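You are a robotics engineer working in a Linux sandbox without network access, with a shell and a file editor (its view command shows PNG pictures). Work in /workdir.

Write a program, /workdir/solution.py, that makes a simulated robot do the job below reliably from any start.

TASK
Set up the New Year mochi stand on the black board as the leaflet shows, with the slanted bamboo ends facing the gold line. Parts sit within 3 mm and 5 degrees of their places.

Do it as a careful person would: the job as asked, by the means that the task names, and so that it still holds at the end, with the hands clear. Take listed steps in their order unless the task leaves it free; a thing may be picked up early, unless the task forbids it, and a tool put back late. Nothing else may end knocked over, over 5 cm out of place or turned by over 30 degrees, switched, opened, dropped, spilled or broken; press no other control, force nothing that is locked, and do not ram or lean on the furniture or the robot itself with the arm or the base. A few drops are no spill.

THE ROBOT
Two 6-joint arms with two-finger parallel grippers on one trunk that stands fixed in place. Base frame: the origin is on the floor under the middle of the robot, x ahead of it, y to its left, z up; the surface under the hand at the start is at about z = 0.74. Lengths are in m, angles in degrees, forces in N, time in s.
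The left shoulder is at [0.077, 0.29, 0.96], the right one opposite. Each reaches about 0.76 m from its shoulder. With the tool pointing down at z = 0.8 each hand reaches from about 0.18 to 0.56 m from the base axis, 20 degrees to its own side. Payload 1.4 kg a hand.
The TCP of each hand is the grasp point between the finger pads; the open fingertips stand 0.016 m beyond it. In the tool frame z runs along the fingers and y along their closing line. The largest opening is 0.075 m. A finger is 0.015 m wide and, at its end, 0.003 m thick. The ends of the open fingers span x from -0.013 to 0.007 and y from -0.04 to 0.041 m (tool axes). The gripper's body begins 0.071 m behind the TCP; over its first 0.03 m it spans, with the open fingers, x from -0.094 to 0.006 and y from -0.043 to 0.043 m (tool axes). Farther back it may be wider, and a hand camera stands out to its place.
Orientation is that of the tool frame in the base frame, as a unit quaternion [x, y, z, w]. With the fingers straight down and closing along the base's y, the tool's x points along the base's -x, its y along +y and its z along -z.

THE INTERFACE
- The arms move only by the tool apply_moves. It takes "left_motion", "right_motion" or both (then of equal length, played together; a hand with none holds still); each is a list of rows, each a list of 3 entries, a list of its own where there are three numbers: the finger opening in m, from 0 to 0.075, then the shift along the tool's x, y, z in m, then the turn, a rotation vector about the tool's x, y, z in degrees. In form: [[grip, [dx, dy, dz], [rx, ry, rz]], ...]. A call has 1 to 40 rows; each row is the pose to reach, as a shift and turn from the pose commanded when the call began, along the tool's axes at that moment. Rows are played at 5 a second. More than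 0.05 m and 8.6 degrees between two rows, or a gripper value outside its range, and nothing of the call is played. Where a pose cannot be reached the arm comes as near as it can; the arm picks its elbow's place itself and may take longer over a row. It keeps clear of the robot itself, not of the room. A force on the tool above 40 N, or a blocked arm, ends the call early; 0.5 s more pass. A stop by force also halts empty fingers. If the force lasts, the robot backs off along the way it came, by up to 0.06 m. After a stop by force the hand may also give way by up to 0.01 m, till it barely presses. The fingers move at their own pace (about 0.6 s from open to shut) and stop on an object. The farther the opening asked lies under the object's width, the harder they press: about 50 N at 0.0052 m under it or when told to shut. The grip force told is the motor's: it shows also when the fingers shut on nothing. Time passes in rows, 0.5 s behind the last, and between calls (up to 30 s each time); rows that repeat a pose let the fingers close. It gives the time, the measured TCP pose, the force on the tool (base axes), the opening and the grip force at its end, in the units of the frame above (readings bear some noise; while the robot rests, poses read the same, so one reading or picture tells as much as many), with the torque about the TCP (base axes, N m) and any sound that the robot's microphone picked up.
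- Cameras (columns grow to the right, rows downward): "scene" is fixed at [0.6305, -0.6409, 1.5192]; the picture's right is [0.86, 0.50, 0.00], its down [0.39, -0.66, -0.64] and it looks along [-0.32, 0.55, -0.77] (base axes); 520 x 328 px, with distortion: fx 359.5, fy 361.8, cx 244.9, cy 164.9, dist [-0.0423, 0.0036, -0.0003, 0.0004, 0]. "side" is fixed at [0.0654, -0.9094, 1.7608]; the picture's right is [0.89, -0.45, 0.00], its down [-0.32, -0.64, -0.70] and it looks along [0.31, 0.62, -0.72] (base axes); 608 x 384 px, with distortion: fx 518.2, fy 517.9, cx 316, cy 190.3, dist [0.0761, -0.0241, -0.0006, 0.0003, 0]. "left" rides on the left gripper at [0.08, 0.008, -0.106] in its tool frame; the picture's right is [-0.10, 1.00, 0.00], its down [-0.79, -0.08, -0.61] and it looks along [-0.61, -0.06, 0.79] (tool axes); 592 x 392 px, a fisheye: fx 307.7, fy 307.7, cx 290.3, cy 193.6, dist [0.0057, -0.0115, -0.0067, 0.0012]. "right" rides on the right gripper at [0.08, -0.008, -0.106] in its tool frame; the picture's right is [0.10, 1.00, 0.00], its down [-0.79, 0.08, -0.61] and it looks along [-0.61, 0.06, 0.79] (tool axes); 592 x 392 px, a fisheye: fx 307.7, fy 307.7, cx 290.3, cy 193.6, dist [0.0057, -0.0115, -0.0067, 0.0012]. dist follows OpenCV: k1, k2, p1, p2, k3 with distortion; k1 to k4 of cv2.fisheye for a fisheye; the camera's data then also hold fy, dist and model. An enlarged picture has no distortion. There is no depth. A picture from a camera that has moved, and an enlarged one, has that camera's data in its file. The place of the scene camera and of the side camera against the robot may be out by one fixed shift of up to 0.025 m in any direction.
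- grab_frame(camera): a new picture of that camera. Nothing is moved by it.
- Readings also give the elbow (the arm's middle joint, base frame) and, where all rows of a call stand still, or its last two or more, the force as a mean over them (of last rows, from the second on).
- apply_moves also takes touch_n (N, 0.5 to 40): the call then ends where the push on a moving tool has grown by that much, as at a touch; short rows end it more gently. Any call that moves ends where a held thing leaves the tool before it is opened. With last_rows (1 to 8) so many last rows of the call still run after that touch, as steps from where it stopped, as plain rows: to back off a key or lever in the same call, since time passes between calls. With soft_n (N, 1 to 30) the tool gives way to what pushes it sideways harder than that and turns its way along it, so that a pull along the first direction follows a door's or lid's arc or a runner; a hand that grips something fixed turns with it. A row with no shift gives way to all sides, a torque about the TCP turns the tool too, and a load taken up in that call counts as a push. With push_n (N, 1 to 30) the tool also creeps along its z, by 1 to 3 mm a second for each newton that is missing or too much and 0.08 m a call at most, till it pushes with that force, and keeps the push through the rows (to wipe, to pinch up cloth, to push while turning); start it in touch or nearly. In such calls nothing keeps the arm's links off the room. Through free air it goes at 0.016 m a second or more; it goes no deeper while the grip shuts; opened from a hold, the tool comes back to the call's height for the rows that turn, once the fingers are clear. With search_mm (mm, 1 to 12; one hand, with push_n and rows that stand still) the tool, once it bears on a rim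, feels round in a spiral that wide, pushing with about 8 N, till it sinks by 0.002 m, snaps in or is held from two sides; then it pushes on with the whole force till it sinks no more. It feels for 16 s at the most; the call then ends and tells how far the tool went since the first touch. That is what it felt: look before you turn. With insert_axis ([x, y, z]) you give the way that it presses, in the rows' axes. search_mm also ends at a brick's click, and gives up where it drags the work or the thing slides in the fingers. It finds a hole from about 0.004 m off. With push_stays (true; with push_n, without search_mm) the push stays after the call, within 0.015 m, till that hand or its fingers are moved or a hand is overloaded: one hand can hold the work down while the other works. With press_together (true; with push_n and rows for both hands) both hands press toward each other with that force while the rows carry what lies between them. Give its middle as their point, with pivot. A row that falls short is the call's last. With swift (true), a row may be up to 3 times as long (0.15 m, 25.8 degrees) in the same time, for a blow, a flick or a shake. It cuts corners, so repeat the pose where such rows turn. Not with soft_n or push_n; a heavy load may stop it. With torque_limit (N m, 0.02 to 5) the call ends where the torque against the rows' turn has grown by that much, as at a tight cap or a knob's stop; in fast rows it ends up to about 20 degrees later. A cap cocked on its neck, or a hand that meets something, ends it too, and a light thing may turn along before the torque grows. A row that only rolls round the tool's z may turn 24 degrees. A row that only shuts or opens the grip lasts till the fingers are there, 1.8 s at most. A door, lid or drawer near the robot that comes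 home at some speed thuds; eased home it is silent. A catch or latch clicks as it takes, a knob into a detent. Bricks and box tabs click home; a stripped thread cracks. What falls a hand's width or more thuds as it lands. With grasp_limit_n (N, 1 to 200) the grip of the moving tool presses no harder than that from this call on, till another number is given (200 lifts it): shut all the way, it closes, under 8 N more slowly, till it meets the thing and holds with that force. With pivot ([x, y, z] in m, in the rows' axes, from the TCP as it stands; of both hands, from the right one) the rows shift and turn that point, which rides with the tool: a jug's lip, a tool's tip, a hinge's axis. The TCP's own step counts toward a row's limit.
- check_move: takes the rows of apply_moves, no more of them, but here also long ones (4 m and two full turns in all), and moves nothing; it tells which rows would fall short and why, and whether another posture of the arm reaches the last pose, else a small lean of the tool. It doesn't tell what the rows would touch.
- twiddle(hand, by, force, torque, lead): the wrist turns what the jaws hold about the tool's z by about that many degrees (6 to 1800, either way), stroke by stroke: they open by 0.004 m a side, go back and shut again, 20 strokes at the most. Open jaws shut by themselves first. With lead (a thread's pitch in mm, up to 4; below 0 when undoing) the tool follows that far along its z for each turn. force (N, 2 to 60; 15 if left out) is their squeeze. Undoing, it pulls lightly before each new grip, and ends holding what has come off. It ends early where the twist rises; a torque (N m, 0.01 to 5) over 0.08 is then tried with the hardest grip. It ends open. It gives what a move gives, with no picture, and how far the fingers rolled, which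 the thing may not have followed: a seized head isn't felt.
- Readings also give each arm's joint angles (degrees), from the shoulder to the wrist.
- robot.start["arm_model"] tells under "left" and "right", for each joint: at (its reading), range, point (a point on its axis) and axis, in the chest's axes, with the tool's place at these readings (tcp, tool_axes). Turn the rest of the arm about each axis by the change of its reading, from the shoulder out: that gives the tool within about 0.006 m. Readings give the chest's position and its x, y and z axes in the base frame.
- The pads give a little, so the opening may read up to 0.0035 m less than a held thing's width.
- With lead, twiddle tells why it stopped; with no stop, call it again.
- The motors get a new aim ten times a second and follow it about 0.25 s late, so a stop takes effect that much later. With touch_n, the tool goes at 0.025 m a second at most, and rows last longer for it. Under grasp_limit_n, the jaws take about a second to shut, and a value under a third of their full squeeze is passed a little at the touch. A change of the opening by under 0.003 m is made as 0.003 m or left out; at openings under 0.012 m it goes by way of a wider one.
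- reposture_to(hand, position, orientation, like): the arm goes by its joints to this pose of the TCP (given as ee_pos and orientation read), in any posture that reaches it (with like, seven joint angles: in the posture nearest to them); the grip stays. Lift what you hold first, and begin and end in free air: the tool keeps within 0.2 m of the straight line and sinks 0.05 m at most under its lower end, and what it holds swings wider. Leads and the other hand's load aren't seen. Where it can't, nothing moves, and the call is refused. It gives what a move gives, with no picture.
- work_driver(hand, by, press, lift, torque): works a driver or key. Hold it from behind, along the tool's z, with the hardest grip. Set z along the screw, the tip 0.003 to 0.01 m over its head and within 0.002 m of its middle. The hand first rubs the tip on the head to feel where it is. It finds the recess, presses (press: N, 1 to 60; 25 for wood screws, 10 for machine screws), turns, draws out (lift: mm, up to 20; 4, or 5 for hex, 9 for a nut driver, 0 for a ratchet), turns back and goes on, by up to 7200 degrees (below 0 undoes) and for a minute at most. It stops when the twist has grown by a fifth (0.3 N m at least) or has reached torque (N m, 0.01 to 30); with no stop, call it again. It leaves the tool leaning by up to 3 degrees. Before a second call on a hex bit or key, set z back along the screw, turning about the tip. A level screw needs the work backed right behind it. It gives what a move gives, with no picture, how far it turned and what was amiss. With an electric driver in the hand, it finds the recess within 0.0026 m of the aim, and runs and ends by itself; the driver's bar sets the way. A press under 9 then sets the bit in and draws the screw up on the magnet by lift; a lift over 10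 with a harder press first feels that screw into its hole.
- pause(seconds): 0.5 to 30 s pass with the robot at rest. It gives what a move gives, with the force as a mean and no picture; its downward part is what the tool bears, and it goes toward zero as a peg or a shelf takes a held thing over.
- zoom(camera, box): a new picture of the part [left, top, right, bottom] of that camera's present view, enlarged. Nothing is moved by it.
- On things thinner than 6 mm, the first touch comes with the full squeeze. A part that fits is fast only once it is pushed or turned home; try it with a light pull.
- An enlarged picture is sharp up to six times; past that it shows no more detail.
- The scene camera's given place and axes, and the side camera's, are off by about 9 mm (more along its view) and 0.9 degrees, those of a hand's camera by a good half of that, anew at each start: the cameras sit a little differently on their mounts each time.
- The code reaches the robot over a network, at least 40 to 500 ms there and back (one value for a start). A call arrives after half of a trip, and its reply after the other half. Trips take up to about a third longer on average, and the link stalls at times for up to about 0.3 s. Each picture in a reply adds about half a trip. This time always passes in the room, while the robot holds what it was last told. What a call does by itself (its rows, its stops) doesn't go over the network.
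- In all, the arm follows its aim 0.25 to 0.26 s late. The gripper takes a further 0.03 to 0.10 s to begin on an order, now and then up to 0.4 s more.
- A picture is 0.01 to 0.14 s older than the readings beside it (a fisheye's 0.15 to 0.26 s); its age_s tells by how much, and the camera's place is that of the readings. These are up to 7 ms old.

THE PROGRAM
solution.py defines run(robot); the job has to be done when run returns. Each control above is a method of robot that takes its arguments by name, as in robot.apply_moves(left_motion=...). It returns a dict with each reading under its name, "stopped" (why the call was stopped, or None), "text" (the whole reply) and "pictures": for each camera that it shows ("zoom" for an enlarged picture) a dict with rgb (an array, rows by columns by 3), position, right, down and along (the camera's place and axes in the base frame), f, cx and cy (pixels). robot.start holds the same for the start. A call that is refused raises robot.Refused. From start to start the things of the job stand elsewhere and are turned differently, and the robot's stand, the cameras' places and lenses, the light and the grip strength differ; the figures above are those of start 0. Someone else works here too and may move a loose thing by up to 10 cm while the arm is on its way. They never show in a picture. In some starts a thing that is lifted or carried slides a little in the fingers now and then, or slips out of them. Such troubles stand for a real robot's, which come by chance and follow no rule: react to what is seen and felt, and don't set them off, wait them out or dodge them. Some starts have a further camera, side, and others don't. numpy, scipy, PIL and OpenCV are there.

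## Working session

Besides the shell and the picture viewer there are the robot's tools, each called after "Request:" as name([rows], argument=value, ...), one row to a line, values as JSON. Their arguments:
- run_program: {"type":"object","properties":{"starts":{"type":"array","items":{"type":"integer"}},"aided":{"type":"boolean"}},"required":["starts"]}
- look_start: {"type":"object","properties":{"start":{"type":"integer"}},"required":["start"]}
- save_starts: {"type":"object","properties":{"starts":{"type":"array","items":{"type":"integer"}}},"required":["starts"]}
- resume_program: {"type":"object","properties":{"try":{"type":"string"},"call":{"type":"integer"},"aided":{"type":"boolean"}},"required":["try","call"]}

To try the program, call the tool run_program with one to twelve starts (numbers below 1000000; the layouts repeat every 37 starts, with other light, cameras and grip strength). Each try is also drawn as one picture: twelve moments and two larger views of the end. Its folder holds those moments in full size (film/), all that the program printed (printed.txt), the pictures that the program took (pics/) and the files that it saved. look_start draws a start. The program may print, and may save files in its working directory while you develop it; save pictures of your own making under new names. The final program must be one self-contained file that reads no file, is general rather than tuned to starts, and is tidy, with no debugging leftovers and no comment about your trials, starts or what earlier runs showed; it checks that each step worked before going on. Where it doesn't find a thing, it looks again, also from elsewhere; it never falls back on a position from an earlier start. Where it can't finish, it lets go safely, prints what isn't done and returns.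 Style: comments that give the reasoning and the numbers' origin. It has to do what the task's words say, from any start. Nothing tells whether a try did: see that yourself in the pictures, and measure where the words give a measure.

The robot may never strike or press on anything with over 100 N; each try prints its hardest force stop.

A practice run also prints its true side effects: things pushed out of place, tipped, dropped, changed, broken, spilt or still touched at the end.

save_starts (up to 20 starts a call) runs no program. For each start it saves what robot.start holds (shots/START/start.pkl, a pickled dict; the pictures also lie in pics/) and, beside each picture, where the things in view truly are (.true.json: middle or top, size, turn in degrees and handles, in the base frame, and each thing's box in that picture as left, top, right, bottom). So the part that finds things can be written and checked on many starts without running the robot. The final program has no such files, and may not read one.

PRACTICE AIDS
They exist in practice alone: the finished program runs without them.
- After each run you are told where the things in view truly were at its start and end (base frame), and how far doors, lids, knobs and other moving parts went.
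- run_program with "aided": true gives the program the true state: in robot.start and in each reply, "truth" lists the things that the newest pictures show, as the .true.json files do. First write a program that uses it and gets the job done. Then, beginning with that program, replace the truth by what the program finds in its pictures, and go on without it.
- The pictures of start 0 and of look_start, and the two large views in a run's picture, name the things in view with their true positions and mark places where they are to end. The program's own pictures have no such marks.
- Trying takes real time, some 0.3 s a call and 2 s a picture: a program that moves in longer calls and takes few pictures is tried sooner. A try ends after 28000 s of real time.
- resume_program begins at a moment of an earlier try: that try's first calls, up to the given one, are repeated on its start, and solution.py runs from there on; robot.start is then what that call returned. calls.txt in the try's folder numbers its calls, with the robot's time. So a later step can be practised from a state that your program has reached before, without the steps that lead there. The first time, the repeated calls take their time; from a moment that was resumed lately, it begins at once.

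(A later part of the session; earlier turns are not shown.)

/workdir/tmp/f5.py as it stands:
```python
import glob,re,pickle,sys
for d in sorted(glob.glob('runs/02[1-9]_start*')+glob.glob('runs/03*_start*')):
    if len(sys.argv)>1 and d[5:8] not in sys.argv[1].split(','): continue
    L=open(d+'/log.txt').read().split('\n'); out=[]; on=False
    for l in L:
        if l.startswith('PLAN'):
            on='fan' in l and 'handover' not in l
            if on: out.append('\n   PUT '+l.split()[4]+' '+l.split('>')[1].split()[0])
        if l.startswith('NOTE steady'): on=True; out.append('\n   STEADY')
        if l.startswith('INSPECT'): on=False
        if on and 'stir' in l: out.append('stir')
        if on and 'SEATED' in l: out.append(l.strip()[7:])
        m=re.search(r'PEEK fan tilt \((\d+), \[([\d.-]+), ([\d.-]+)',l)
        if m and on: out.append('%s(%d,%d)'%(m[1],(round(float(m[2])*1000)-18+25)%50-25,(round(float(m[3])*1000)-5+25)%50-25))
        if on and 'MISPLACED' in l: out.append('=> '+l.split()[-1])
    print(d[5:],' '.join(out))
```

```bash
cd /workdir && export PYTHONPATH=$PYTHONPATH:/workdir/tmp && python3 tmp/f5.py 021,022,023,024,025 | cut -c1-220 | head -150; diff bak/src_ctx10/90_job.py src/90_job.py
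```

```text
021_start0 
   PUT right 40/22 True [1.5 0.0 1.1 | 0.3 -0.1 -0.4] => 1.48 
   PUT right 45/21 True [0.8 0.8 1.1 | 0.3 -0.0 -0.2] => 0.51
021_start18 
021_start2 
   PUT left 60/33 stir False [3.0 -1.7 16.7 | -1.2 -0.5 -0.0] stir False [2.7 -16.4 17.8 | -2.6 -1.8 -1.4] stir True [1.2 -0.8 0.5 | 0.6 -0.9 -0.4] => 1.16 
   PUT left 65/29 stir False [6.5 -12.9 17.9 | -2.3 -2.6 -1.7] stir False [4.7 -14.6 17.9 | -2.5 -2.2 -1.6] stir False [1.7 -16.6 17.9 | -2.8 -2.2 -2.1] stir False [2.2 -0.9 16.4 | -0.7 -0.5 -0.0] 
   PUT left 66/29 stir False [3.8 -15.9 17.9 | -2.9 -2.6 -2.0] stir False [3.5 -15.2 17.9 | -2.4 -2.5 -1.9] stir False [7.2 -13.8 17.9 | -2.7 -3.0 -1.8] stir False [5.9 -14.2 17.8 | -2.8 -3.1 -1.8] 
   PUT right 59/19 stir False [3.8 8.4 18.0 | 2.9 -0.6 0.2] stir True [1.1 0.3 0.8 | 0.5 0.2 -0.2] => 0.52
021_start3 
021_start4 
   PUT right 0/5 
   PUT right 0/5 True [1.0 -0.1 0.8 | -0.3 -0.3 -0.0] => 2.12 
   PUT right 35/20 stir False [1.4 -0.2 15.6 | 1.1 0.2 -1.0] stir True [1.1 -0.5 0.8 | -0.3 -0.1 -0.1] => 1.26 
   PUT right 35/20 stir True [1.4 -0.2 0.9 | 0.4 -0.1 -0.3] => 0.59
021_start5 
022_start18 
   PUT right 70/21 [1.9 4.6 1.1 | 1.1 -0.6 0.6]
022_start2 
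   PUT left 60/32 stir stir stir [0.4 0.8 0.1 | -0.3 -0.1 0.5]
022_start3 
   PUT right 40/38 [-0.1 1.3 1.0 | 1.0 0.8 -0.5]
022_start4 
   PUT right 0/5 [-0.0 0.8 1.0 | -0.1 0.4 -0.0]
022_start5 
022_start6 
022_start7 
   PUT right 40/41 [-0.1 1.7 0.8 | 0.3 -0.3 -0.2]
022_start8 
   PUT right 25/17 [-0.6 2.6 0.6 | 0.6 0.5 -0.6]
022_start9 
   PUT right 40/35 stir [-0.6 -0.1 0.0 | -0.5 -0.2 -0.7]
023_start0 
   PUT right 40/22 stir [1.0 1.0 0.1 | 0.1 -0.2 -0.1] 1(0,0) 2(2,0) => 1.02 
   STEADY 1(-2,0) 1(-2,0) => 0.63
023_start16 
   PUT right 40/37 [0.2 0.0 1.1 | -0.2 -0.0 0.4] 1(-1,0) 1(-1,0) => 0.87 
   STEADY 1(-1,0) 1(-1,0) => 0.33 
   STEADY 2(-2,0) 2(-2,0) => 0.80 
   PUT right 45/41 [0.1 0.7 0.7 | 0.0 0.2 -0.4] 1(1,0) 1(1,0) => 0.52
023_start18 
   PUT right 70/21 [0.7 4.2 0.7 | 1.0 0.1 0.2] 0(0,1) 0(0,1) => 0.40
023_start2 
   PUT left 60/32 stir stir [0.5 0.5 0.2 | -0.2 0.0 0.7] 2(0,2) 2(0,2) => 1.09 
   STEADY 2(0,2) 2(0,2) => 0.97 
   STEADY 2(0,2) 2(0,2) => 0.95 
   PUT left 65/29 stir [0.8 0.3 0.8 | 0.0 -0.1 0.6] 0(0,0) 0(0,0) => 0.51
023_start3 
   PUT right 40/38 stir [-0.1 1.5 0.9 | 1.1 0.3 -0.0] 0(0,0) 0(0,0) => 0.43
023_start5 
023_start8 
   PUT right 25/17 [0.6 1.1 1.1 | -0.4 -0.1 0.1] 0(0,0) 0(0,0) => 0.58
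023_start9 
   PUT right 40/35 [0.2 0.8 0.5 | -0.2 0.1 -0.2] 1(-1,0) 3(-4,0) => 0.33 
   STEADY 0(0,0) 3(-4,0) => 0.14
024_start1 
   PUT left 49/18 stir [0.5 0.5 0.5 | 0.4 -0.4 -0.1] 1(1,0) 1(1,0) => 0.49
024_start10 
   PUT right 45/14 [0.8 0.2 0.5 | -0.4 -0.2 -0.3] 3(0,-3) 3(0,-3) => 1.10 
   STEADY 3(0,-3) 3(0,-3) => 0.91 
   STEADY 3(0,-3) 3(0,-3) => 0.94 
   PUT right 45/42 stir [-0.1 1.4 0.6 | 0.9 -0.2 -0.3] 2(-2,1) 3(-4,1) => 1.04 
   STEADY 1(-1,1) 2(-2,1) => 1.11 
   STEADY 0(0,0) 3(-4,0) => 1.18 
   PUT right 40/37 [-0.0 0.8 0.7 | -0.0 -0.0 -0.2] 0(0,0) 0(0,0) => 0.18
024_start11 
024_start12 
   PUT left 49/19 stir stir [1.1 2.4 0.8 | 0.7 -0.2 0.2] 1(-1,0) 3(-4,0) => 1.51 
   STEADY 1(1,0) 1(1,0) => 0.66
024_start4 
   PUT right 0/6 [0.6 0.8 0.7 | 0.1 0.2 -0.2] 0(1,0) 0(1,0) => 0.50
024_start5 
   PUT left 80/21 [0.6 -0.1 0.3 | -0.4 -0.6 0.2] 0(0,0) 0(0,0) => 0.14
024_start6 
024_start7 
   PUT right 40/41 [0.0 0.7 0.5 | 0.1 0.2 -0.8] 0(0,0) 0(0,0) => 0.37
025_start37 
   PUT right 40/22 [1.2 -0.1 0.0 | -0.2 -0.1 -0.1] 1(1,0) 2(-2,0) => 0.68 2(-2,0) 2(-2,0) 
   PUT right 35/20 [0.7 0.1 0.1 | -0.2 -0.2 0.0] 1(1,0) 0(-1,0) => 0.27 0(-1,0) 0(-1,0) 
   PUT right 35/22 [0.4 0.4 0.0 | -0.4 -0.2 0.3] 0(0,0) 1(-2,0) => 0.40 1(-2,0) 1(-2,0) 
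   PUT right 35/20 [0.4 0.3 -0.1 | -0.1 -0.1 0.3] 1(-1,0) 1(-1,0) => 0.36 1(-1,0) 1(-1,0) 
   PUT right 35/20 [0.7 0.1 -0.0 | -0.2 -0.3 0.3] 1(-1,0) 1(-1,0) => 0.39 1(-1,0) 1(-1,0)
025_start38 
   PUT left 49/18 stir [0.0 0.6 0.0 | 2.7 -0.2 -0.7] 3(0,-4) 3(-1,-4) => 1.31 3(-1,-4) 3(-1,-4) 
   PUT left 50/18 stir [-2.0 -1.0 -0.1 | -0.0 0.3 -0.1] 0(-1,8) 0(0,8) => 0.43 0(0,8) 0(0,8) 
   PUT left 59/29 stir [-0.1 1.7 1.7 | -0.5 0.2 0.5] 0(-1,8) 1(-2,8) => 0.53 1(-2,8) 1(-2,8) 
   PUT left 45/17 stir stir stir [-0.9 1.0 -0.4 | 0.5 0.1 -0.1] 2(0,10) 1(-2,8) => 0.80 1(-2,8) 1(-2,8) 
   PUT left 45/17 stir [-0.2 0.4 -0.1 | 0.1 -0.3 -0.0] 0(0,8) 2(-3,8) => 1.01 2(-3,8) 2(-3,8)
025_start40 
   PUT right 40/38 [-0.3 1.8 0.4 | 1.2 1.1 -0.4] 1(2,1) 0(0,0) => 0.66 0(0,0) 0(0,0) 
   PUT right 45/44 [-0.2 1.3 0.4 | -0.1 0.3 -0.3] 1(1,0) 1(-1,0) => 0.70 1(-1,0) 1(-1,0) 
   PUT right 45/44 [-0.2 1.1 0.3 | -0.4 0.0 -0.1] 0(0,1) 0(0,0) => 0.39 0(0,0) 0(0,0) 
   PUT right 45/45 [-0.7 1.7 0.3 | 0.4 0.0 0.1] 1(1,1) 1(-1,1) => 0.77 1(-1,1) 1(-1,1) 
   PUT right 45/44 [-0.6 1.7 0.2 | 0.7 0.2 0.3] 0(0,1) 2(2,0) => 0.92 2(3,0) 2(3,0)
025_start44 
   PUT right 40/39 [0.1 1.4 0.3 | 0.0 0.5 -0.2] 0(0,0) 2(3,0) => 0.89 2(3,0) 2(3,0) 
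   PUT right 45/42 stir [-0.1 1.8 0.4 | 0.8 0.3 -0.1] 3(0,-4) 3(-1,-4) => 0.95 3(-1,-4) 3(-1,-4) 
   PUT right 40/40 [0.0 1.1 0.4 | 0.1 0.3 -0.5] 0(0,0) 2(-3,0) => 1.10 
   PUT right 40/40 [-0.6 1.7 0.5 | 0.6 0.4 -0.3] 0(0,0) 0(0,0) => 0.58 0(0,0) 0(0,0) 
   PUT right 40/40 [-0.7 1.6 0.4 | 0.3 0.3 0.2] 0(0,1) 0(0,0) => 0.57 0(0,0) 0(0,0)
025_start47 
   PUT right 59/55 stir [1.2 0.3 -0.2 | -0.2 -0.5 -0.2] 3(-4,1) 3(-4,1) => 1.12 3(-4,1) 3(-4,1) 
   PUT right 40/37 [-0.4 0.9 0.6 | -0.2 0.2 -0.4] 1(2,0) 0(0,0) => 0.47 0(0,0) 0(0,0) 
   PUT right 45/42 [-0.6 1.2 0.6 | 0.4 0.3 -0.7] 0(0,0) 2(-2,0) => 0.94 2(-2,0) 2(-2,0) 
   PUT right 45/42 [-0.0 1.3 0.6 | 0.3 0.1 -0.3] 0(0,1) 2(3,0) => 0.85 2(3,0) 2(3,0) 
   PUT right 45/42 [-0.2 1.0 0.7 | -0.0 0.2 -1.0] 0(0,0) 1(-1,0) => 0.70 1(-1,0) 1(-1,0)
025_start48 
   PUT left 65/23 [0.1 0.3 -0.3 | 0.1 -0.2 0.2] 0(0,0) 1(-2,0) => 0.37 1(-2,0) 1(-2,0) 
   PUT right 65/27 stir stir stir [-0.2 0.8 0.3 | -0.2 -0.1 -0.4] 1(-1,1) 2(3,0) => 0.90 2(3,0) 2(3,0) 
   PUT right 70/22 stir [18.8 -3.7 -3.7 | 0.0 -2.6 -1.0] 3(15,-4) 11(8,-4) 90(22,5) 90(22,5)
12,14c12
< # A mochi gives by about 2 mm for each newton, so a force limit may let the fingers sink in deep enough to dent it.
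< # They go to this share of its width instead, where it presses back with 3 to 4 N.
< SOFT_GRIP = 0.85
---
> SOFT_GRIP = 0.8  # the fingers close on a mochi to this share of its width at most; there it presses back with under 5 N
214a213,224
>     def close_softly(self, arm, width, squeeze):
>         """A mochi gives by 2 mm for each newton, and the fingers go on in steps of 3 mm whenever they feel well under their
>         limit. So they close in one call, which lasts till they rest, and then get the lowest limit, which keeps them there."""
>         for attempt in range(3):
>             arm.set_grip(width + 5 * MM, grasp_limit_n=squeeze)
>             if attempt:  # they have stalled early, with their tips rubbing on what is below
>                 self.move(arm, arm.line, shifted(arm.tool(), 1.5 * MM * UP), 0.004)
>             arm.set_grip(SOFT_GRIP * width, 10)
>             if arm.width < width - 2.5 * MM:
>                 break
>         arm.set_grip(arm.grip, 1, grasp_limit_n=1)
> 
218,222c228,231
<         if part.squeeze < 7:  # from close by, the fingers meet soft food more slowly
<             arm.set_grip(move.width + 4 * MM, grasp_limit_n=part.squeeze)
<         arm.set_grip(SOFT_GRIP * move.width if part.soft else 0, 3, grasp_limit_n=part.squeeze)
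<         if part.squeeze < 7:
<             arm.await_fingers()
---
>         if part.soft:
>             self.close_softly(arm, move.width, part.squeeze)
>         else:
>             arm.set_grip(0, 10 if part.squeeze < 8 else 3, grasp_limit_n=part.squeeze)  # under 8 N they close slowly
318,320c327,333
<                 self.move(arm, arm.line, tool(-4 * MM), 0.01)
<                 if miss(0)[2] > 1.6 * MM:
<                     self.move(arm, arm.stir, tool(-6 * MM))
---
>                 # A deep place is entered in two stages, so that a foot that has missed it is never pressed down hard.
>                 for aim, enough in [(sink - 9 * MM, sink - 5.5 * MM)] * (sink > 12 * MM) + [(-4 * MM, 1.6 * MM)]:
>                     self.move(arm, arm.line, tool(aim), 0.01)
>                     if miss(0)[2] > enough:
>                         self.move(arm, arm.stir, tool(aim - 2 * MM))
>                     if miss(0)[2] > enough:
>                         break
322c335,336
<                 arrived = miss(0)[2] < 2.6 * MM  # the ledges in the mouths hold a part 4 mm up or more
---
>                 # The ledges in the mouths hold a part 4 mm up or more.
>                 arrived = miss(0)[2] < 2.6 * MM and np.linalg.norm(miss(0)[:2]) < 6 * MM
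341c355
<         arm.set_grip(opening_for(arm.span))
---
>         arm.set_grip(opening_for(arm.span), grasp_limit_n=50)
```

```bash
cd /workdir && grep -n "PLAN fan" runs/031_start47/log.txt | head; awk '/PLAN fan/{c++} c>=2 && c<=4' runs/031_start47/log.txt | cut -c1-200 | head -120
```

```text
63:PLAN fan @106 t211 right cost 0.4 60/57  > 59/55 goal [66.0, 0.0, -16.0] 
102:PLAN fan @159 t295 right cost 0.3 40/43  > 40/37 goal [66.0, 0.0, -16.0] 
138:PLAN fan @205 t374 right cost 0.4 50/39  > 50/40 goal [66.0, 0.0, -16.0] 
172:PLAN fan @249 t444 right cost 0.3 40/42  > 40/37 goal [66.0, 0.0, -16.0] 
205:PLAN fan @292 t514 right cost 0.3 45/38  > 45/42 goal [66.0, 0.0, -16.0] 
237:PLAN fan @334 t580 right cost 0.3 42/40  > 45/42 goal [66.0, 0.0, -16.0] 
PLAN fan @159 t295 right cost 0.3 40/43  > 40/37 goal [66.0, 0.0, -16.0] 
  board True q0.91 n374 seen [0.4 0.3 -0.4 | -0.0 -0.1 -0.1] drift [0.0 -0.2 0.2 | -0.0 0.0 0.1]
  measure fan @163 t308 q0.65 n296 [-1.4 0.3 -1.3 | -0.0 -0.0 -0.1] 
  approach @164 t314 [-0.2 -0.3 -1.0 | -0.2 0.0 -0.3]
  board True q0.93 n458 seen [-0.4 0.0 0.1 | 0.1 -0.1 -0.0] drift [0.2 -0.1 0.0 | -0.0 0.1 0.1]
  measure fan @166 t314 q0.73 n299 [0.2 0.7 0.2 | -0.4 0.1 0.1] 
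  grip @167 t317 0.0 -> 2.0 mm 54.3 N
  watch @170 t327 left face 0.82
  board True q0.94 n367 seen [0.0 -0.2 -0.0 | -0.0 -0.1 -0.1] drift [-0.0 0.1 -0.0 | 0.0 0.0 0.1]
  board True q0.99 n149 seen [0.9 0.1 -0.1 | -0.0 0.1 0.1] drift [-0.8 -0.1 0.1 | 0.0 -0.1 -0.1]
  measure fan @174 t327 q0.89 n342 [-0.6 0.4 2.0 | 0.9 -0.0 0.4] 
  board True q0.95 n385 seen [0.4 0.5 1.1 | 0.1 -0.0 -0.1] drift [-0.1 -0.2 -0.2 | -0.0 -0.0 0.1]
  board True q0.99 n153 seen [0.2 -0.1 -0.0 | 0.0 -0.1 0.0] drift [-0.9 0.1 0.1 | -0.0 0.0 -0.1]
  measure fan @179 t332 q0.90 n342 [0.0 0.0 -0.1 | -0.2 -0.1 0.1] 
  approach @180 t337 [-1.2 0.8 -1.4 | -0.1 0.3 0.0]
  nudge [-1.7 1.2 -2.2 | 0.1 -0.0 0.6]
  nudge [-0.1 1.4 -2.4 | 0.0 -0.6 1.5]
  nudge [0.6 -1.8 -3.6 | -0.6 -0.7 1.1]
  nudge [-2.4 -1.0 -3.5 | -0.5 0.8 -1.2]
  board True q0.94 n454 seen [-0.3 -0.5 -0.5 | 0.0 -0.0 -0.0] drift [0.1 0.2 0.2 | -0.0 0.0 0.1]
  board True q0.99 n155 seen [0.4 0.1 0.0 | 0.1 -0.0 -0.0] drift [-1.2 0.1 0.1 | -0.1 0.0 -0.1]
  measure fan @190 t349 q0.92 n304 [-0.5 -0.1 0.1 | 0.0 0.2 0.1] 
  SEATED [-0.4 1.1 0.6 | 0.1 0.3 0.2]
  relax @191 t353 [0.2 -0.3 0.3 | 0.1 -0.1 0.0] [-0.9 -0.3  0.2]
  grip @192 t355 6.5 -> 6.0 mm 0.0 N
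  PEEK fan tilt []
  sway @194 t357 [1.4 -2.0 -1.7 | -0.3 0.0 -0.1]
  sway @195 t361 [0.1 0.6 0.7 | 0.2 -0.1 -0.1]
  grip @196 t362 17.0 -> 17.0 mm 0.0 N
  PEEK fan tilt []
  board True q0.92 n365 seen [-0.2 0.3 0.2 | 0.0 0.1 -0.0] drift [0.2 -0.1 0.0 | -0.0 -0.0 0.1]
  board True q0.99 n157 seen [-0.0 0.0 0.1 | 0.0 -0.0 -0.0] drift [-1.2 0.1 0.0 | -0.1 0.0 -0.1]
  measure fan @202 t366 q0.86 n615 [-1.0 1.1 0.7 | 0.1 2.8 -0.6] 
  MISPLACED fan 1.09
  PEEK fan tilt []
  PEEK fan tilt []
PLAN fan @205 t374 right cost 0.4 50/39  > 50/40 goal [66.0, 0.0, -16.0] 
  board True q0.90 n262 seen [-0.0 -0.2 -0.4 | -0.0 0.0 -0.1] drift [0.1 0.1 0.3 | 0.0 -0.0 0.1]
  measure fan @209 t382 q0.67 n292 [-0.2 -0.5 -1.5 | 0.1 0.0 -0.1] 
  approach @210 t388 [-0.2 -1.1 -1.3 | -0.7 0.2 -0.1]
  board True q0.89 n428 seen [-0.4 0.2 0.2 | 0.0 0.0 0.1] drift [0.3 -0.1 0.1 | -0.0 -0.1 0.0]
  measure fan @212 t388 q0.69 n299 [0.2 0.3 0.2 | -0.1 -0.0 0.0] 
  nudge [-0.9 0.3 -3.2 | 0.3 0.1 0.0]
  nudge [0.4 -1.9 -0.6 | 1.8 0.0 0.2]
  grip @215 t394 0.0 -> 2.0 mm 54.2 N
  watch @218 t404 left face 0.83
  board True q0.94 n302 seen [-0.4 0.6 -0.1 | 0.0 0.0 -0.1] drift [0.4 -0.5 0.1 | -0.0 -0.0 0.1]
  board True q0.99 n140 seen [0.4 0.2 -0.3 | 0.1 0.1 0.0] drift [-0.4 -0.1 0.3 | -0.1 -0.1 -0.0]
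  measure fan @222 t404 q0.97 n350 [-0.7 0.4 1.7 | 0.4 0.0 1.4] 
  board True q0.95 n307 seen [0.0 0.1 0.1 | 0.0 0.0 0.0] drift [0.3 -0.5 -0.0 | -0.0 -0.0 0.0]
  board True q0.99 n143 seen [0.3 -0.1 0.4 | 0.0 -0.1 0.0] drift [-0.7 -0.0 -0.1 | -0.1 -0.0 -0.1]
  measure fan @227 t409 q0.95 n350 [0.0 0.3 -0.3 | -0.1 0.0 -0.0] 
  approach @228 t414 [-0.2 -0.7 0.0 | -0.0 0.1 -0.1]
  board True q0.92 n416 seen [0.4 -0.5 -0.5 | 0.0 -0.0 0.0] drift [-0.0 -0.1 0.4 | -0.1 0.0 0.0]
  board True q0.99 n145 seen [0.1 0.2 0.1 | 0.1 -0.0 0.0] drift [-0.9 -0.2 -0.1 | -0.2 0.0 -0.1]
  measure fan @234 t420 q0.96 n312 [-0.5 -0.1 0.0 | 0.0 0.3 -0.2] 
  SEATED [-0.4 1.5 0.5 | 0.2 0.4 -0.6]
  relax @235 t424 [0.0 -0.2 0.4 | 0.1 0.1 -0.1] [-2.  -1.  -0.3]
  grip @236 t425 6.5 -> 6.3 mm 0.1 N
  PEEK fan tilt []
  sway @238 t428 [0.8 -0.3 -0.8 | 0.1 -0.1 -0.1]
  sway @239 t432 [-0.2 -0.5 -0.8 | -0.3 -0.1 -0.2]
  grip @240 t433 17.0 -> 17.3 mm 0.1 N
  PEEK fan tilt []
  board True q0.92 n290 seen [0.1 0.3 0.5 | -0.0 -0.0 0.0] drift [-0.1 -0.3 -0.0 | -0.0 0.0 0.0]
  board True q0.99 n148 seen [0.1 -0.2 0.1 | 0.0 -0.0 -0.0] drift [-1.0 -0.1 -0.3 | -0.2 0.0 -0.1]
  measure fan @246 t436 q0.73 n592 [-1.0 1.9 0.5 | 0.0 -1.6 -0.5] 
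  MISPLACED fan 1.22
  PEEK fan tilt []
  PEEK fan tilt []
PLAN fan @249 t444 right cost 0.3 40/42  > 40/37 goal [66.0, 0.0, -16.0] 
  board True q0.93 n354 seen [0.3 0.3 -0.3 | 0.0 0.0 -0.0] drift [-0.2 -0.3 0.3 | -0.0 -0.0 0.0]
  measure fan @253 t453 q0.64 n296 [0.5 -0.8 -1.3 | 0.2 -0.2 -0.2] 
  approach @254 t459 [0.5 -0.9 0.1 | -0.2 -0.2 0.2]
  board True q0.92 n454 seen [-0.3 -0.1 0.3 | -0.0 -0.1 0.1] drift [0.1 -0.1 -0.0 | -0.0 0.1 -0.0]
  measure fan @256 t459 q0.69 n299 [0.2 0.6 0.1 | -0.3 0.0 0.1] 
  grip @257 t461 0.0 -> 2.0 mm 54.0 N
  watch @260 t472 left face 0.83
  board True q0.93 n364 seen [0.0 -0.1 -0.2 | -0.0 -0.1 -0.0] drift [-0.0 0.1 0.2 | 0.0 0.1 0.0]
  board True q0.99 n142 seen [0.6 0.4 -0.4 | 0.1 0.1 0.1] drift [-0.6 -0.4 0.4 | -0.1 -0.1 -0.1]
  measure fan @264 t472 q0.91 n345 [-0.7 -0.3 1.5 | 0.3 0.0 0.4] 
  board True q0.95 n379 seen [-0.1 0.1 0.5 | 0.0 0.1 -0.0] drift [0.1 -0.1 -0.3 | -0.0 -0.1 0.0]
  board True q0.99 n149 seen [0.1 -0.1 0.2 | -0.0 -0.1 0.0] drift [-0.7 -0.3 0.2 | -0.1 -0.0 -0.1]
  measure fan @269 t477 q0.93 n345 [0.1 0.0 -0.2 | -0.1 -0.1 0.1] 
  approach @270 t482 [-0.7 -1.4 -4.1 | 0.0 0.8 -0.3]
  nudge [0.1 0.4 -1.6 | 0.3 -0.2 1.1]
  board True q0.92 n454 seen [0.1 -0.2 -0.4 | 0.0 -0.1 0.0] drift [-0.0 0.2 0.1 | -0.0 0.0 0.0]
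  board True q0.99 n148 seen [-0.5 -0.8 -0.1 | 0.1 -0.0 -0.1] drift [-0.2 0.5 0.3 | -0.1 -0.0 0.0]
  measure fan @277 t489 q0.91 n311 [-0.0 -0.0 0.1 | 0.1 0.0 -0.0] 
  SEATED [-0.7 1.1 0.8 | 0.5 0.4 -0.2]
  relax @278 t493 [0.7 -1.1 0.1 | 0.2 0.1 -0.2] [ 0.   0.6 -0.2]
  grip @279 t494 6.5 -> 6.0 mm 0.0 N
  PEEK fan tilt []
  sway @281 t498 [1.1 -0.3 -1.0 | -0.2 -0.2 -0.1]
  sway @282 t501 [0.1 -0.0 0.4 | 0.1 0.0 -0.2]
  grip @283 t502 17.0 -> 17.0 mm 0.0 N
  PEEK fan tilt []
  board True q0.91 n360 seen [-0.2 0.3 -0.2 | -0.0 0.1 0.0] drift [0.1 -0.1 0.2 | -0.0 -0.0 0.0]
  board True q0.99 n152 seen [0.8 0.3 0.4 | -0.0 0.0 0.1] drift [-1.0 0.2 -0.0 | -0.1 -0.0 -0.0]
  measure fan @289 t506 q0.91 n584 [-0.8 1.2 0.7 | 0.1 2.4 -0.9] 
  MISPLACED fan 0.94
  PEEK fan tilt []
  PEEK fan tilt []
```

```bash
cd /workdir && awk '/PLAN small/{c++} c>=1' runs/031_start49/log.txt | cut -c1-200 | head -70; echo ......; awk '/PLAN large/{c++} c>=1' runs/031_start38/log.txt | cut -c1-200 | head -60
```

```text
PLAN small mochi @61 t123 right cost 2.3 10/45  > 10/47 goal [-172.0, -239.0, -22.0] 
  measure small mochi @64 t129 q0.91 n106 [0.7 2.3 1.2 | -0.3 -0.2 -0.0] 
  approach @65 t134 [-0.5 0.5 0.1 | 0.4 -0.1 -0.3]
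  measure small mochi @67 t134 q0.75 n107 [1.0 1.8 -1.3 | -0.3 0.6 -0.0] 
  grip @68 t136 48.0 -> 47.4 mm 0.0 N
  grip @69 t139 34.4 -> 36.6 mm 3.7 N
  grip @70 t140 34.4 -> 36.6 mm 4.4 N
  measure small mochi @74 t147 q0.92 n60 [0.4 0.4 -0.7 | -1.9 -3.8 -0.0] 
  measure small mochi @77 t150 q0.92 n60 [0.9 0.1 -1.1 | -1.5 -4.6 -0.0] 
  approach @78 t154 [2.9 0.2 0.9 | 0.1 -0.5 0.1]
  nudge [1.6 0.3 -0.0 | 0.5 0.1 -0.1]
  SEATED [1.6 0.3 3.0 | 0.5 0.1 -0.1]
  grip @80 t157 57.0 -> 56.6 mm 0.1 N
  measure small mochi @83 t159 q0.97 n107 [-2.1 0.8 -1.6 | 0.0 -0.1 0.0] 
PLAN small mochi @83 t159 right cost 2.2 10/47  > 10/47 goal [-172.0, -239.0, -22.0] 
  measure small mochi @86 t166 q0.96 n106 [-0.7 -0.4 0.6 | 0.1 -0.2 -0.0] 
  approach @87 t171 [0.1 0.1 1.3 | 0.1 -0.1 0.1]
  measure small mochi @89 t171 q0.92 n108 [-0.1 -0.2 0.8 | -0.3 -0.2 -0.0] 
  grip @90 t173 48.0 -> 46.7 mm 0.1 N
   !! stopped 91 stopped in row 10 (right hand): the held thing left the tool; the commanded pose is now the measured one
  grip @91 t176 34.4 -> 34.3 mm 0.1 N
  grip @92 t177 34.4 -> 34.5 mm 1.0 N
  feels False 34.5 mm 1.0 N
  grip @93 t178 57.0 -> 57.5 mm 0.0 N
TROUBLE @94 t181 the fingers closed to 34 mm on the small mochi
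PLAN fan @95 t183 left cost 1.5 75/19  > 75/14 goal [66.0, 0.0, -16.0] 
  measure fan @99 t195 q0.81 n256 [-1.3 0.8 1.6 | 0.0 -1.1 0.4] 
  approach @100 t200 [3.0 2.8 -2.3 | 0.2 -0.0 0.3]
  measure fan @102 t200 q0.77 n380 [-0.8 -0.9 0.3 | 0.6 -0.0 -0.2] 
  nudge [0.5 -2.4 0.0 | -1.0 0.3 0.8]
  grip @104 t204 0.0 -> 2.1 mm 50.1 N
  watch @107 t217 right face 0.90
  board False q0.00 n0 seen [0.0 0.0 0.0 | 0.0 0.0 0.0] drift [0.0 0.0 0.0 | 0.0 0.0 0.0]
  board True q0.99 n150 seen [0.4 -0.7 -0.2 | -0.1 0.1 0.1] drift [-0.4 0.7 0.2 | 0.1 -0.1 -0.1]
  measure fan @110 t217 q0.90 n259 [1.8 0.5 -1.2 | -0.3 1.0 -0.2] 
  board False q0.00 n0 seen [0.0 0.0 0.0 | 0.0 0.0 0.0] drift [0.0 0.0 0.0 | 0.0 0.0 0.0]
  board True q1.00 n158 seen [0.4 0.2 0.3 | 0.0 0.1 0.0] drift [-0.9 0.4 -0.2 | 0.1 -0.2 -0.1]
  measure fan @114 t220 q0.90 n262 [2.1 -0.8 0.4 | 0.1 -0.6 -0.0] 
  approach @115 t225 [0.1 0.7 1.1 | -0.2 0.0 -0.0]
  stir @117 t233 [2.1 1.0 -5.5 | 0.7 -0.8 0.2]
  board True q0.69 n291 seen [-0.1 -0.2 0.0 | 0.0 -0.0 -0.0] drift [0.7 0.2 0.3 | -0.4 0.3 -0.0]
  board True q0.98 n174 seen [-0.0 0.2 0.1 | 0.1 0.0 0.1] drift [-0.8 0.3 -0.2 | 0.0 -0.2 -0.2]
  measure fan @122 t235 q0.85 n389 [-4.1 -1.1 1.4 | 0.1 -0.3 -0.2] 
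  SEATED [0.2 0.2 -0.4 | -0.9 -0.6 -0.1]
  relax @123 t239 [0.5 1.1 0.2 | -0.2 0.1 0.1] [3.2 1.1 0. ]
  grip @124 t240 6.5 -> 6.2 mm 0.0 N
  PEEK fan tilt []
  sway @126 t244 [0.6 0.2 -3.6 | 0.6 -0.2 0.3]
  sway @127 t247 [-0.8 -1.5 2.7 | -0.7 -0.2 -0.1]
  grip @128 t248 17.0 -> 17.3 mm 0.1 N
  PEEK fan tilt []
  board False q0.00 n0 seen [0.0 0.0 0.0 | 0.0 0.0 0.0] drift [0.7 0.2 0.3 | -0.4 0.3 -0.0]
  board True q0.98 n198 seen [-0.3 0.6 -0.2 | -0.1 0.1 0.0] drift [-0.5 -0.3 0.0 | 0.1 -0.3 -0.2]
  measure fan @133 t253 q0.83 n301 [0.1 0.1 0.0 | -2.9 -1.3 0.6] 
  MISPLACED fan 1.49
  PEEK fan tilt []
  PEEK fan tilt []
PLAN fan @136 t260 left cost 0.6 52/18  > 50/18 goal [66.0, 0.0, -16.0] 
  board True q0.93 n536 seen [1.2 -1.0 1.6 | -0.1 -0.1 0.2] drift [-0.0 0.0 -0.1 | 0.0 -0.2 -0.1]
  measure fan @140 t275 q0.74 n278 [-0.6 -0.2 -0.4 | 0.0 -0.3 0.3] 
  approach @141 t280 [-0.6 -2.2 1.7 | -0.4 0.0 -0.3]
  board True q0.96 n447 seen [-0.8 0.3 -0.3 | -0.0 -0.2 -0.0] drift [0.2 -0.1 0.1 | 0.0 -0.0 -0.0]
  measure fan @143 t280 q0.73 n259 [0.2 -0.0 -0.1 | 0.1 0.2 -0.1] 
  nudge [0.5 -0.3 -5.3 | 1.0 0.1 0.1]
  nudge [1.0 2.8 0.6 | -1.0 -0.4 -0.1]
  grip @146 t286 0.0 -> 2.1 mm 50.5 N
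  watch @149 t297 right face 0.90
  board True q0.93 n474 seen [0.6 -0.5 0.1 | -0.0 -0.2 0.0] drift [-0.2 0.3 -0.1 | 0.0 0.1 -0.0]
  board True q0.99 n110 seen [0.9 -0.4 -0.0 | -0.1 0.2 -0.0] drift [-0.9 0.4 0.0 | 0.1 -0.2 0.0]
  measure fan @153 t297 q0.68 n451 [-0.8 0.1 1.1 | 0.0 0.2 -0.4] 
......
PLAN large mochi @20 t37 right cost 2.3 19/61  > 19/61 goal [-53.0, -360.0, -22.0] 
  measure large mochi @23 t56 q0.94 n137 [-2.7 -1.5 4.0 | -0.0 0.0 0.0] 
  approach @24 t62 [0.8 0.1 2.0 | -0.1 -0.4 -0.2]
  measure large mochi @26 t62 q1.00 n137 [0.1 0.3 0.1 | -0.0 -0.0 0.0] 
  nudge [0.6 -0.0 -0.7 | -0.1 -0.4 -0.2]
  grip @28 t66 62.0 -> 61.0 mm 0.0 N
  grip @29 t69 45.6 -> 49.9 mm 2.9 N
  grip @30 t70 45.6 -> 49.9 mm 3.0 N
  measure large mochi @34 t75 q0.91 n89 [2.9 2.2 -3.9 | 5.9 -0.2 -0.0] 
PLAN large mochi @34 t75 right cost 2.2 19/61 held > 18/33 goal [-172.0, -259.0, -22.0] 
   !! stopped 35 stopped in row 15 (right hand): the held thing left the tool; the commanded pose is now the measured one
  await @36 t82 46.1 mm 0.0 N
  feels False 46.1 mm 0.0 N
TROUBLE @36 t82 the large mochi has slipped out of the fingers
  feels False 46.1 mm 0.0 N
  find large mochi 1 q0.96 n79 (0.328 -0.208 -8) 
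PLAN large mochi @39 t88 right cost 2.2 7/49  > 10/42 goal [-73.0, -339.0, -22.0] 
  measure large mochi @42 t94 q0.82 n134 [-0.4 0.4 1.3 | -0.1 0.1 -0.0] 
  approach @43 t100 [-2.8 -1.0 -1.7 | -0.1 0.4 -0.0]
  measure large mochi @45 t100 q0.81 n133 [0.6 -0.8 -0.3 | -0.2 0.4 0.0] 
  nudge [2.3 1.6 2.5 | 0.7 -1.5 0.6]
  nudge [0.3 0.6 0.1 | 0.4 -1.6 -0.0]
  grip @48 t106 62.0 -> 62.9 mm 0.1 N
  grip @49 t109 45.6 -> 49.4 mm 2.0 N
  grip @50 t110 45.6 -> 49.4 mm 2.5 N
   !! stopped 52 stopped in row 12 (right hand): the held thing left the tool; the commanded pose is now the measured one
  await @53 t117 43.8 mm 0.0 N
  feels False 43.8 mm 0.0 N
TROUBLE @53 t117 the large mochi has slipped out of the fingers
  feels False 43.8 mm 0.0 N
PLAN small mochi @54 t120 right cost 2.4 20/64  > 19/40 goal [-172.0, -259.0, -22.0] 
  measure small mochi @57 t124 q0.94 n105 [-1.0 -0.1 2.6 | 0.1 -0.2 0.0] 
  approach @58 t129 [2.3 1.5 1.8 | 0.3 -0.4 -0.2]
  measure small mochi @60 t129 q0.94 n106 [-0.0 -0.3 0.4 | -0.1 0.2 -0.0] 
  grip @61 t131 48.0 -> 46.9 mm 0.0 N
  grip @62 t134 34.4 -> 35.8 mm 3.5 N
  grip @63 t136 34.4 -> 35.8 mm 3.9 N
  measure small mochi @67 t141 q0.88 n68 [-0.3 0.4 -0.4 | 0.5 -1.0 0.0] 
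  approach @68 t146 [0.1 -0.9 -0.0 | -0.4 -0.3 -0.1]
  SEATED [0.2 -1.0 4.0 | -0.4 -0.3 -0.1]
  grip @69 t147 57.0 -> 56.8 mm 0.1 N
  measure small mochi @72 t149 q0.93 n105 [0.7 0.8 -0.4 | 0.7 -0.2 -0.0] 
PLAN small mochi @72 t149 right cost 2.2 20/39  > 19/67 goal [-52.0, -220.0, -22.0] 
  measure small mochi @75 t154 q0.92 n105 [-0.2 -0.3 0.1 | 0.0 -0.1 -0.0] 
  approach @76 t159 [1.9 -0.2 1.3 | -0.2 -0.5 -0.7]
  measure small mochi @78 t159 q0.95 n106 [0.2 -0.6 0.4 | -0.3 0.2 0.0] 
  grip @79 t161 48.0 -> 46.7 mm 0.1 N
  grip @80 t165 34.4 -> 36.5 mm 2.0 N
  grip @81 t166 34.4 -> 36.5 mm 2.5 N
  measure small mochi @85 t171 q0.93 n67 [0.0 0.5 -0.3 | 0.7 0.6 0.0] 
  approach @86 t175 [0.2 0.5 -1.1 | 0.4 -0.0 -0.2]
  SEATED [0.2 0.7 2.9 | 0.4 -0.0 -0.2]
  grip @87 t176 57.0 -> 56.6 mm 0.1 N
  measure small mochi @90 t179 q0.97 n105 [0.4 0.7 0.2 | 0.1 -0.1 0.0] 
PLAN fan @90 t179 right cost 3.8 60/55  > 59/46 goal [-22.0, 4.0, 58.0] handover
  measure fan @93 t184 q0.92 n260 [-0.3 0.6 2.4 | -0.1 -0.1 -0.2] 
  approach @94 t190 [0.3 -1.6 1.0 | 0.2 -0.5 -0.5]
  measure fan @96 t190 q0.81 n227 [2.0 -0.5 -0.7 | -0.1 -0.1 -0.0] 
  nudge [0.1 -3.0 1.6 | 1.5 -0.2 1.4]
  nudge [-0.2 -1.0 -0.0 | 1.6 0.2 2.0]
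```

```bash
cd /workdir && awk '/^--- 9[0-4] /{p=1} /^--- 95 /{p=0} p' runs/031_start49/calls_text.txt | grep -v "^left\|chest" | cut -c1-220; ls runs/031_start49; ls runs/031_start49/pics | head -50; cat runs/031_start49/printed.txt
```

```text
--- 90 apply_moves right_motion=2 rows, last [0.048, 0.0, 0.0, 0.0, -0.0, -0.0, -0.0] grasp_limit_n=2.5
time_s: 173.4
right_ee_pos: [0.3224, -0.1857, 0.7574]
right_orientation: [-0.329, 0.941, 0.035, 0.067]
right_contact_force: [0.5, 0.1, 1.5]
right_mean force: [0.71, -0.22, 1.65]
right_moment: [-0.05, 0.02, -0.01]
right_gripper_width: 0.0467
right_grasp_force: 0.1
right_joint angles: [23.8, 26.0, 0.0, 128.7, 17.3, 86.7, -14.4]
right_elbow: [0.1842, -0.245, 1.1969]
right joints allow a turn about the tool's z of: [140.0, -110.0]
--- 91 apply_moves right_motion=10 rows, last [0.0344, 0.0, 0.0, 0.0, -0.0, -0.0, -0.0]
time_s: 176.1
right_ee_pos: [0.322, -0.1856, 0.7571]
right_orientation: [-0.329, 0.941, 0.035, 0.066]
right_contact_force: [-0.3, -1.2, 2.0]
right_mean force: [-0.15, -0.97, 2.55]
right_moment: [-0.07, 0.03, 0.01]
right_gripper_width: 0.0343
right_grasp_force: 0.1
right_joint angles: [23.8, 26.1, 0.0, 128.7, 17.3, 86.7, -14.4]
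right_elbow: [0.1842, -0.245, 1.1969]
right joints allow a turn about the tool's z of: [140.0, -110.0]
stopped in row 10 (right hand): the held thing left the tool; the commanded pose is now the measured one
--- 92 apply_moves right_motion=1 rows, last [0.0344, 0.0, 0.0, 0.0, 0.0, 0.0, -0.0] grasp_limit_n=1
time_s: 177.0
right_ee_pos: [0.3224, -0.1859, 0.7572]
right_orientation: [-0.328, 0.942, 0.034, 0.067]
right_contact_force: [-0.5, -0.2, 0.8]
right_mean force: [0.07, 0.03, 0.21]
right_moment: [-0.01, 0.02, 0.02]
right_gripper_width: 0.0345
right_grasp_force: 1.0
right_joint angles: [23.8, 26.0, 0.0, 128.7, 17.3, 86.7, -14.4]
right_elbow: [0.1842, -0.245, 1.1969]
right joints allow a turn about the tool's z of: [140.0, -110.0]
--- 93 apply_moves right_motion=2 rows, last [0.057, 0.0, 0.0, 0.0, 0.0, 0.0, -0.0]
time_s: 178.4
right_ee_pos: [0.3223, -0.1857, 0.7572]
right_orientation: [-0.329, 0.941, 0.035, 0.067]
right_contact_force: [-0.3, -0.3, 0.4]
right_mean force: [0.35, -0.51, 0.09]
right_moment: [0.04, -0.01, 0.02]
right_gripper_width: 0.0575
right_grasp_force: 0.0
right_joint angles: [23.8, 26.0, 0.0, 128.7, 17.3, 86.7, -14.4]
right_elbow: [0.1842, -0.245, 1.1969]
right joints allow a turn about the tool's z of: [140.0, -110.0]
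--- 94 apply_moves right_motion=8 rows, last [0.057, -0.013, -0.006, -0.0516, 0.7329, -2.1706, -0.313]
time_s: 180.7
right_ee_pos: [0.3222, -0.1893, 0.8006]
right_orientation: [-0.328, 0.941, 0.034, 0.071]
right_contact_force: [-0.6, 0.2, -2.7]
right_mean force: [-0.7, 0.7, -2.59]
right_moment: [0.03, -0.03, -0.04]
right_gripper_width: 0.0575
right_grasp_force: 0.0
right_joint angles: [23.2, 18.1, 0.0, 126.9, 26.6, 86.7, -15.0]
right_elbow: [0.154, -0.26, 1.2111]
right joints allow a turn about the tool's z of: [140.0, -100.0]
calls.txt
calls_text.txt
film
film.png
log.txt
moves.pkl
pics
printed.txt
snaps.pkl
solution.py
views.pkl
000_left.json
000_left.png
000_right.json
000_right.png
000_scene.json
000_scene.png
000_side.json
000_side.png
006_left.json
006_left.png
009_left.json
009_left.png
012_left.json
012_left.png
014_left.json
014_left.png
018_right.json
018_right.png
021_right.json
021_right.png
023_right.json
023_right.png
026_right.json
026_right.png
029_right.json
029_right.png
030_zoom.json
030_zoom.png
032_right.json
032_right.png
034_zoom.json
034_zoom.png
042_right.json
042_right.png
043_zoom.json
043_zoom.png
045_right.json
045_right.png
046_zoom.json
046_zoom.png
051_right.json
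051_right.png
052_zoom.json
052_zoom.png
055_right.json
055_right.png
056_zoom.json
056_zoom.png
058_right.json
058_right.png
experiment
```

```bash
cd /workdir && awk '/^--- (30|31|32|35|36|49|50|51|52|53) /{p=1;print;next} /^--- /{p=0} p' runs/031_start38/calls_text.txt | grep -v "^left\|chest\|elbow\|orientation\|moment" | cut -c1-220; cat tmp/g5.py; cat tmp/c5.py
```

```text
--- 30 apply_moves right_motion=1 rows, last [0.0456, -0.0, 0.0, 0.0, -0.0, 0.0, -0.0] grasp_limit_n=1
time_s: 69.9
right_ee_pos: [0.4993, -0.3241, 0.7554]
right_contact_force: [-1.7, -0.9, 4.4]
right_mean force: [-1.93, -0.65, 4.04]
right_gripper_width: 0.0499
right_grasp_force: 3.0
right_joint angles: [-4.6, 45.3, 0.0, 94.2, 25.4, 77.9, -32.9]
right joints allow a turn about the tool's z of: [150.0, -80.0]
--- 31 apply_moves right_motion=7 rows, last [0.0456, -0.033, -0.0073, -0.0555, 2.1361, -3.3713, -0.8256]
time_s: 72.1
right_ee_pos: [0.4984, -0.3236, 0.7838]
right_contact_force: [-0.1, -0.4, -2.5]
right_mean force: [-0.5, -0.41, -3.08]
right_gripper_width: 0.0499
right_grasp_force: 3.3
right_joint angles: [-4.6, 42.0, 0.0, 92.7, 30.6, 78.0, -32.9]
right joints allow a turn about the tool's z of: [150.0, -80.0]
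--- 32 apply_moves right_motion=9 rows, last [0.0456, 0.0488, 0.0487, 0.002, 4.4766, 0.1825, 13.1757]
time_s: 74.8
right_ee_pos: [0.4416, -0.3037, 0.7761]
right_contact_force: [4.9, -0.4, -2.1]
right_mean force: [4.2, -0.85, -2.09]
right_gripper_width: 0.0499
right_grasp_force: 2.7
right_joint angles: [-1.8, 31.9, 0.0, 113.0, 17.6, 82.7, -16.9]
right joints allow a turn about the tool's z of: [140.0, -100.0]
--- 35 apply_moves right_motion=15 rows, last [0.0456, 0.0859, 0.1294, -0.0287, -11.9169, -0.2023, -45.8144]
time_s: 81.0
right_ee_pos: [0.3222, -0.2092, 0.7792]
right_contact_force: [1.1, -0.2, 0.2]
right_mean force: [3.19, 0.57, -1.78]
right_gripper_width: 0.0461
right_grasp_force: 0.0
right_joint angles: [19.5, 13.6, 0.0, 140.8, 9.5, 80.6, -41.6]
right joints allow a turn about the tool's z of: [170.0, -70.0]
stopped in row 15 (right hand): the held thing left the tool; the commanded pose is now the measured one
--- 36 apply_moves right_motion=2 rows, last [0.0456, -0.0, -0.0, -0.0, 0.0, 0.0, 0.0]
time_s: 82.2
right_ee_pos: [0.3222, -0.2093, 0.7792]
right_contact_force: [0.4, 0.2, 0.0]
right_mean force: [0.38, -0.02, -0.48]
right_gripper_width: 0.0461
right_grasp_force: 0.0
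right_joint angles: [19.5, 13.6, 0.0, 140.8, 9.5, 80.6, -41.6]
right joints allow a turn about the tool's z of: [170.0, -70.0]
--- 49 apply_moves right_motion=10 rows, last [0.0456, -0.0, 0.0, 0.0, 0.0, -0.0, -0.0]
time_s: 109.3
right_ee_pos: [0.323, -0.2071, 0.7599]
right_contact_force: [3.2, 1.1, -0.3]
right_mean force: [2.95, 0.31, -0.34]
right_gripper_width: 0.0494
right_grasp_force: 2.0
right_joint angles: [16.6, 36.0, 0.0, 113.6, 37.5, 88.0, 10.7]
right joints allow a turn about the tool's z of: [110.0, -130.0]
--- 50 apply_moves right_motion=1 rows, last [0.0456, -0.0, 0.0, 0.0, 0.0, -0.0, -0.0] grasp_limit_n=1
time_s: 110.3
right_ee_pos: [0.323, -0.2071, 0.7599]
right_contact_force: [2.9, 0.2, -0.6]
right_mean force: [2.87, 0.32, 0.06]
right_gripper_width: 0.0494
right_grasp_force: 2.5
right_joint angles: [16.6, 36.0, 0.0, 113.6, 37.5, 88.0, 10.7]
right joints allow a turn about the tool's z of: [110.0, -130.0]
--- 51 apply_moves right_motion=7 rows, last [0.0456, -0.0028, 0.0014, -0.0369, -0.1856, -0.9179, -0.02]
time_s: 112.5
right_ee_pos: [0.3246, -0.2065, 0.7891]
right_contact_force: [0.0, -0.9, -3.5]
right_mean force: [-0.41, -0.91, -3.13]
right_gripper_width: 0.0494
right_grasp_force: 2.2
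right_joint angles: [16.7, 31.9, 0.0, 111.9, 43.2, 88.1, 10.9]
right joints allow a turn about the tool's z of: [110.0, -130.0]
--- 52 apply_moves right_motion=17 rows, last [0.0456, -0.0931, -0.0977, 0.0155, 10.3114, 3.3245, -82.6206]
time_s: 116.2
right_ee_pos: [0.4065, -0.28, 0.7799]
right_contact_force: [-0.2, -0.2, -0.4]
right_gripper_width: 0.0438
right_grasp_force: 0.0
right_joint angles: [12.6, 37.1, 0.0, 105.1, 41.0, 96.0, -62.0]
right joints allow a turn about the tool's z of: [190.0, -50.0]
stopped in row 12 (right hand): the held thing left the tool; the commanded pose is now the measured one
--- 53 apply_moves right_motion=2 rows, last [0.0456, 0.0, -0.0, 0.0, 0.0, 0.0, -0.0]
time_s: 117.4
right_ee_pos: [0.4064, -0.28, 0.7799]
right_contact_force: [0.0, -0.2, 1.2]
right_mean force: [-0.13, 0.03, 0.28]
right_gripper_width: 0.0438
right_grasp_force: 0.0
right_joint angles: [12.6, 37.1, 0.0, 105.1, 41.0, 96.0, -62.0]
right joints allow a turn about the tool's z of: [190.0, -50.0]
import re,sys,glob
# list gripper width/force through each mochi hold
for d in sys.argv[1:]:
    txt=open(d+'/calls_text.txt').read().split('--- ')[1:]
    log=open(d+'/log.txt').read()
    for m in re.finditer(r'PLAN (large|small) mochi @(\d+) t\d+ (left|right)',log):
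        n0=int(m.group(2)); side=m.group(3); out=[]; on=False
        for c in txt[n0:n0+60]:
            h=c.split('\n')[0]; n=int(h.split()[0])
            g=re.search(side+r'_motion=(\d+) rows, last \[([\d.]+)',h)
            if not g: continue
            w=float(re.search(side+r'_gripper_width: ([\d.]+)',c).group(1))*1e3; f=float(re.search(side+r'_grasp_force: ([\d.]+)',c).group(1))
            if float(g.group(2))<0.03: on=True
            elif on: break
            if on: out.append('%.1f/%.1f%s'%(w,f,'!' if 'left the tool' in c else ''))
        if out: print(d[5:],m.group(1)[0],n0,' '.join(out))
import re,sys,glob,collections,numpy as np
S=collections.defaultdict(list)
for d in sorted(glob.glob('runs/%s_*'%sys.argv[1])):
    for l in open(d+'/log.txt'):
        if l.startswith('CYC'):
            f=l.split(); v=[tuple(map(float,re.match(r'([\d.]+)/([\d.]+)',x).groups())) for x in f[4:]]
            if v[-1][0]>15: S[f[1],f[2]].append((d[-3:],float(f[3]),v))
for k in sorted(S):
    L=S[k]; F=np.array([(v[-1][1]+v[-2][1])/2 if abs(v[-1][0]-v[-2][0])<.3 else v[-1][1] for _,w,v in L]); D=np.array([w-v[-1][0] for _,w,v in L])
    print(k,len(L),'force pct',np.round(np.percentile(F,[0,10,50,90,100]),1),'depth',np.round(np.percentile(D,[0,10,50,90,100]),1))
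    for d,w,v in L:
        if w-min(x[0] for x in v)>11 or abs(v[-1][0]-v[-2][0])>1 or (v[0][0]-v[1][0]>2.5 and v[0][1]<2.5) or v[1][0]-v[0][0]>1: print('     ',d,w,' '.join('%.1f/%.1f'%x for x in v))
```

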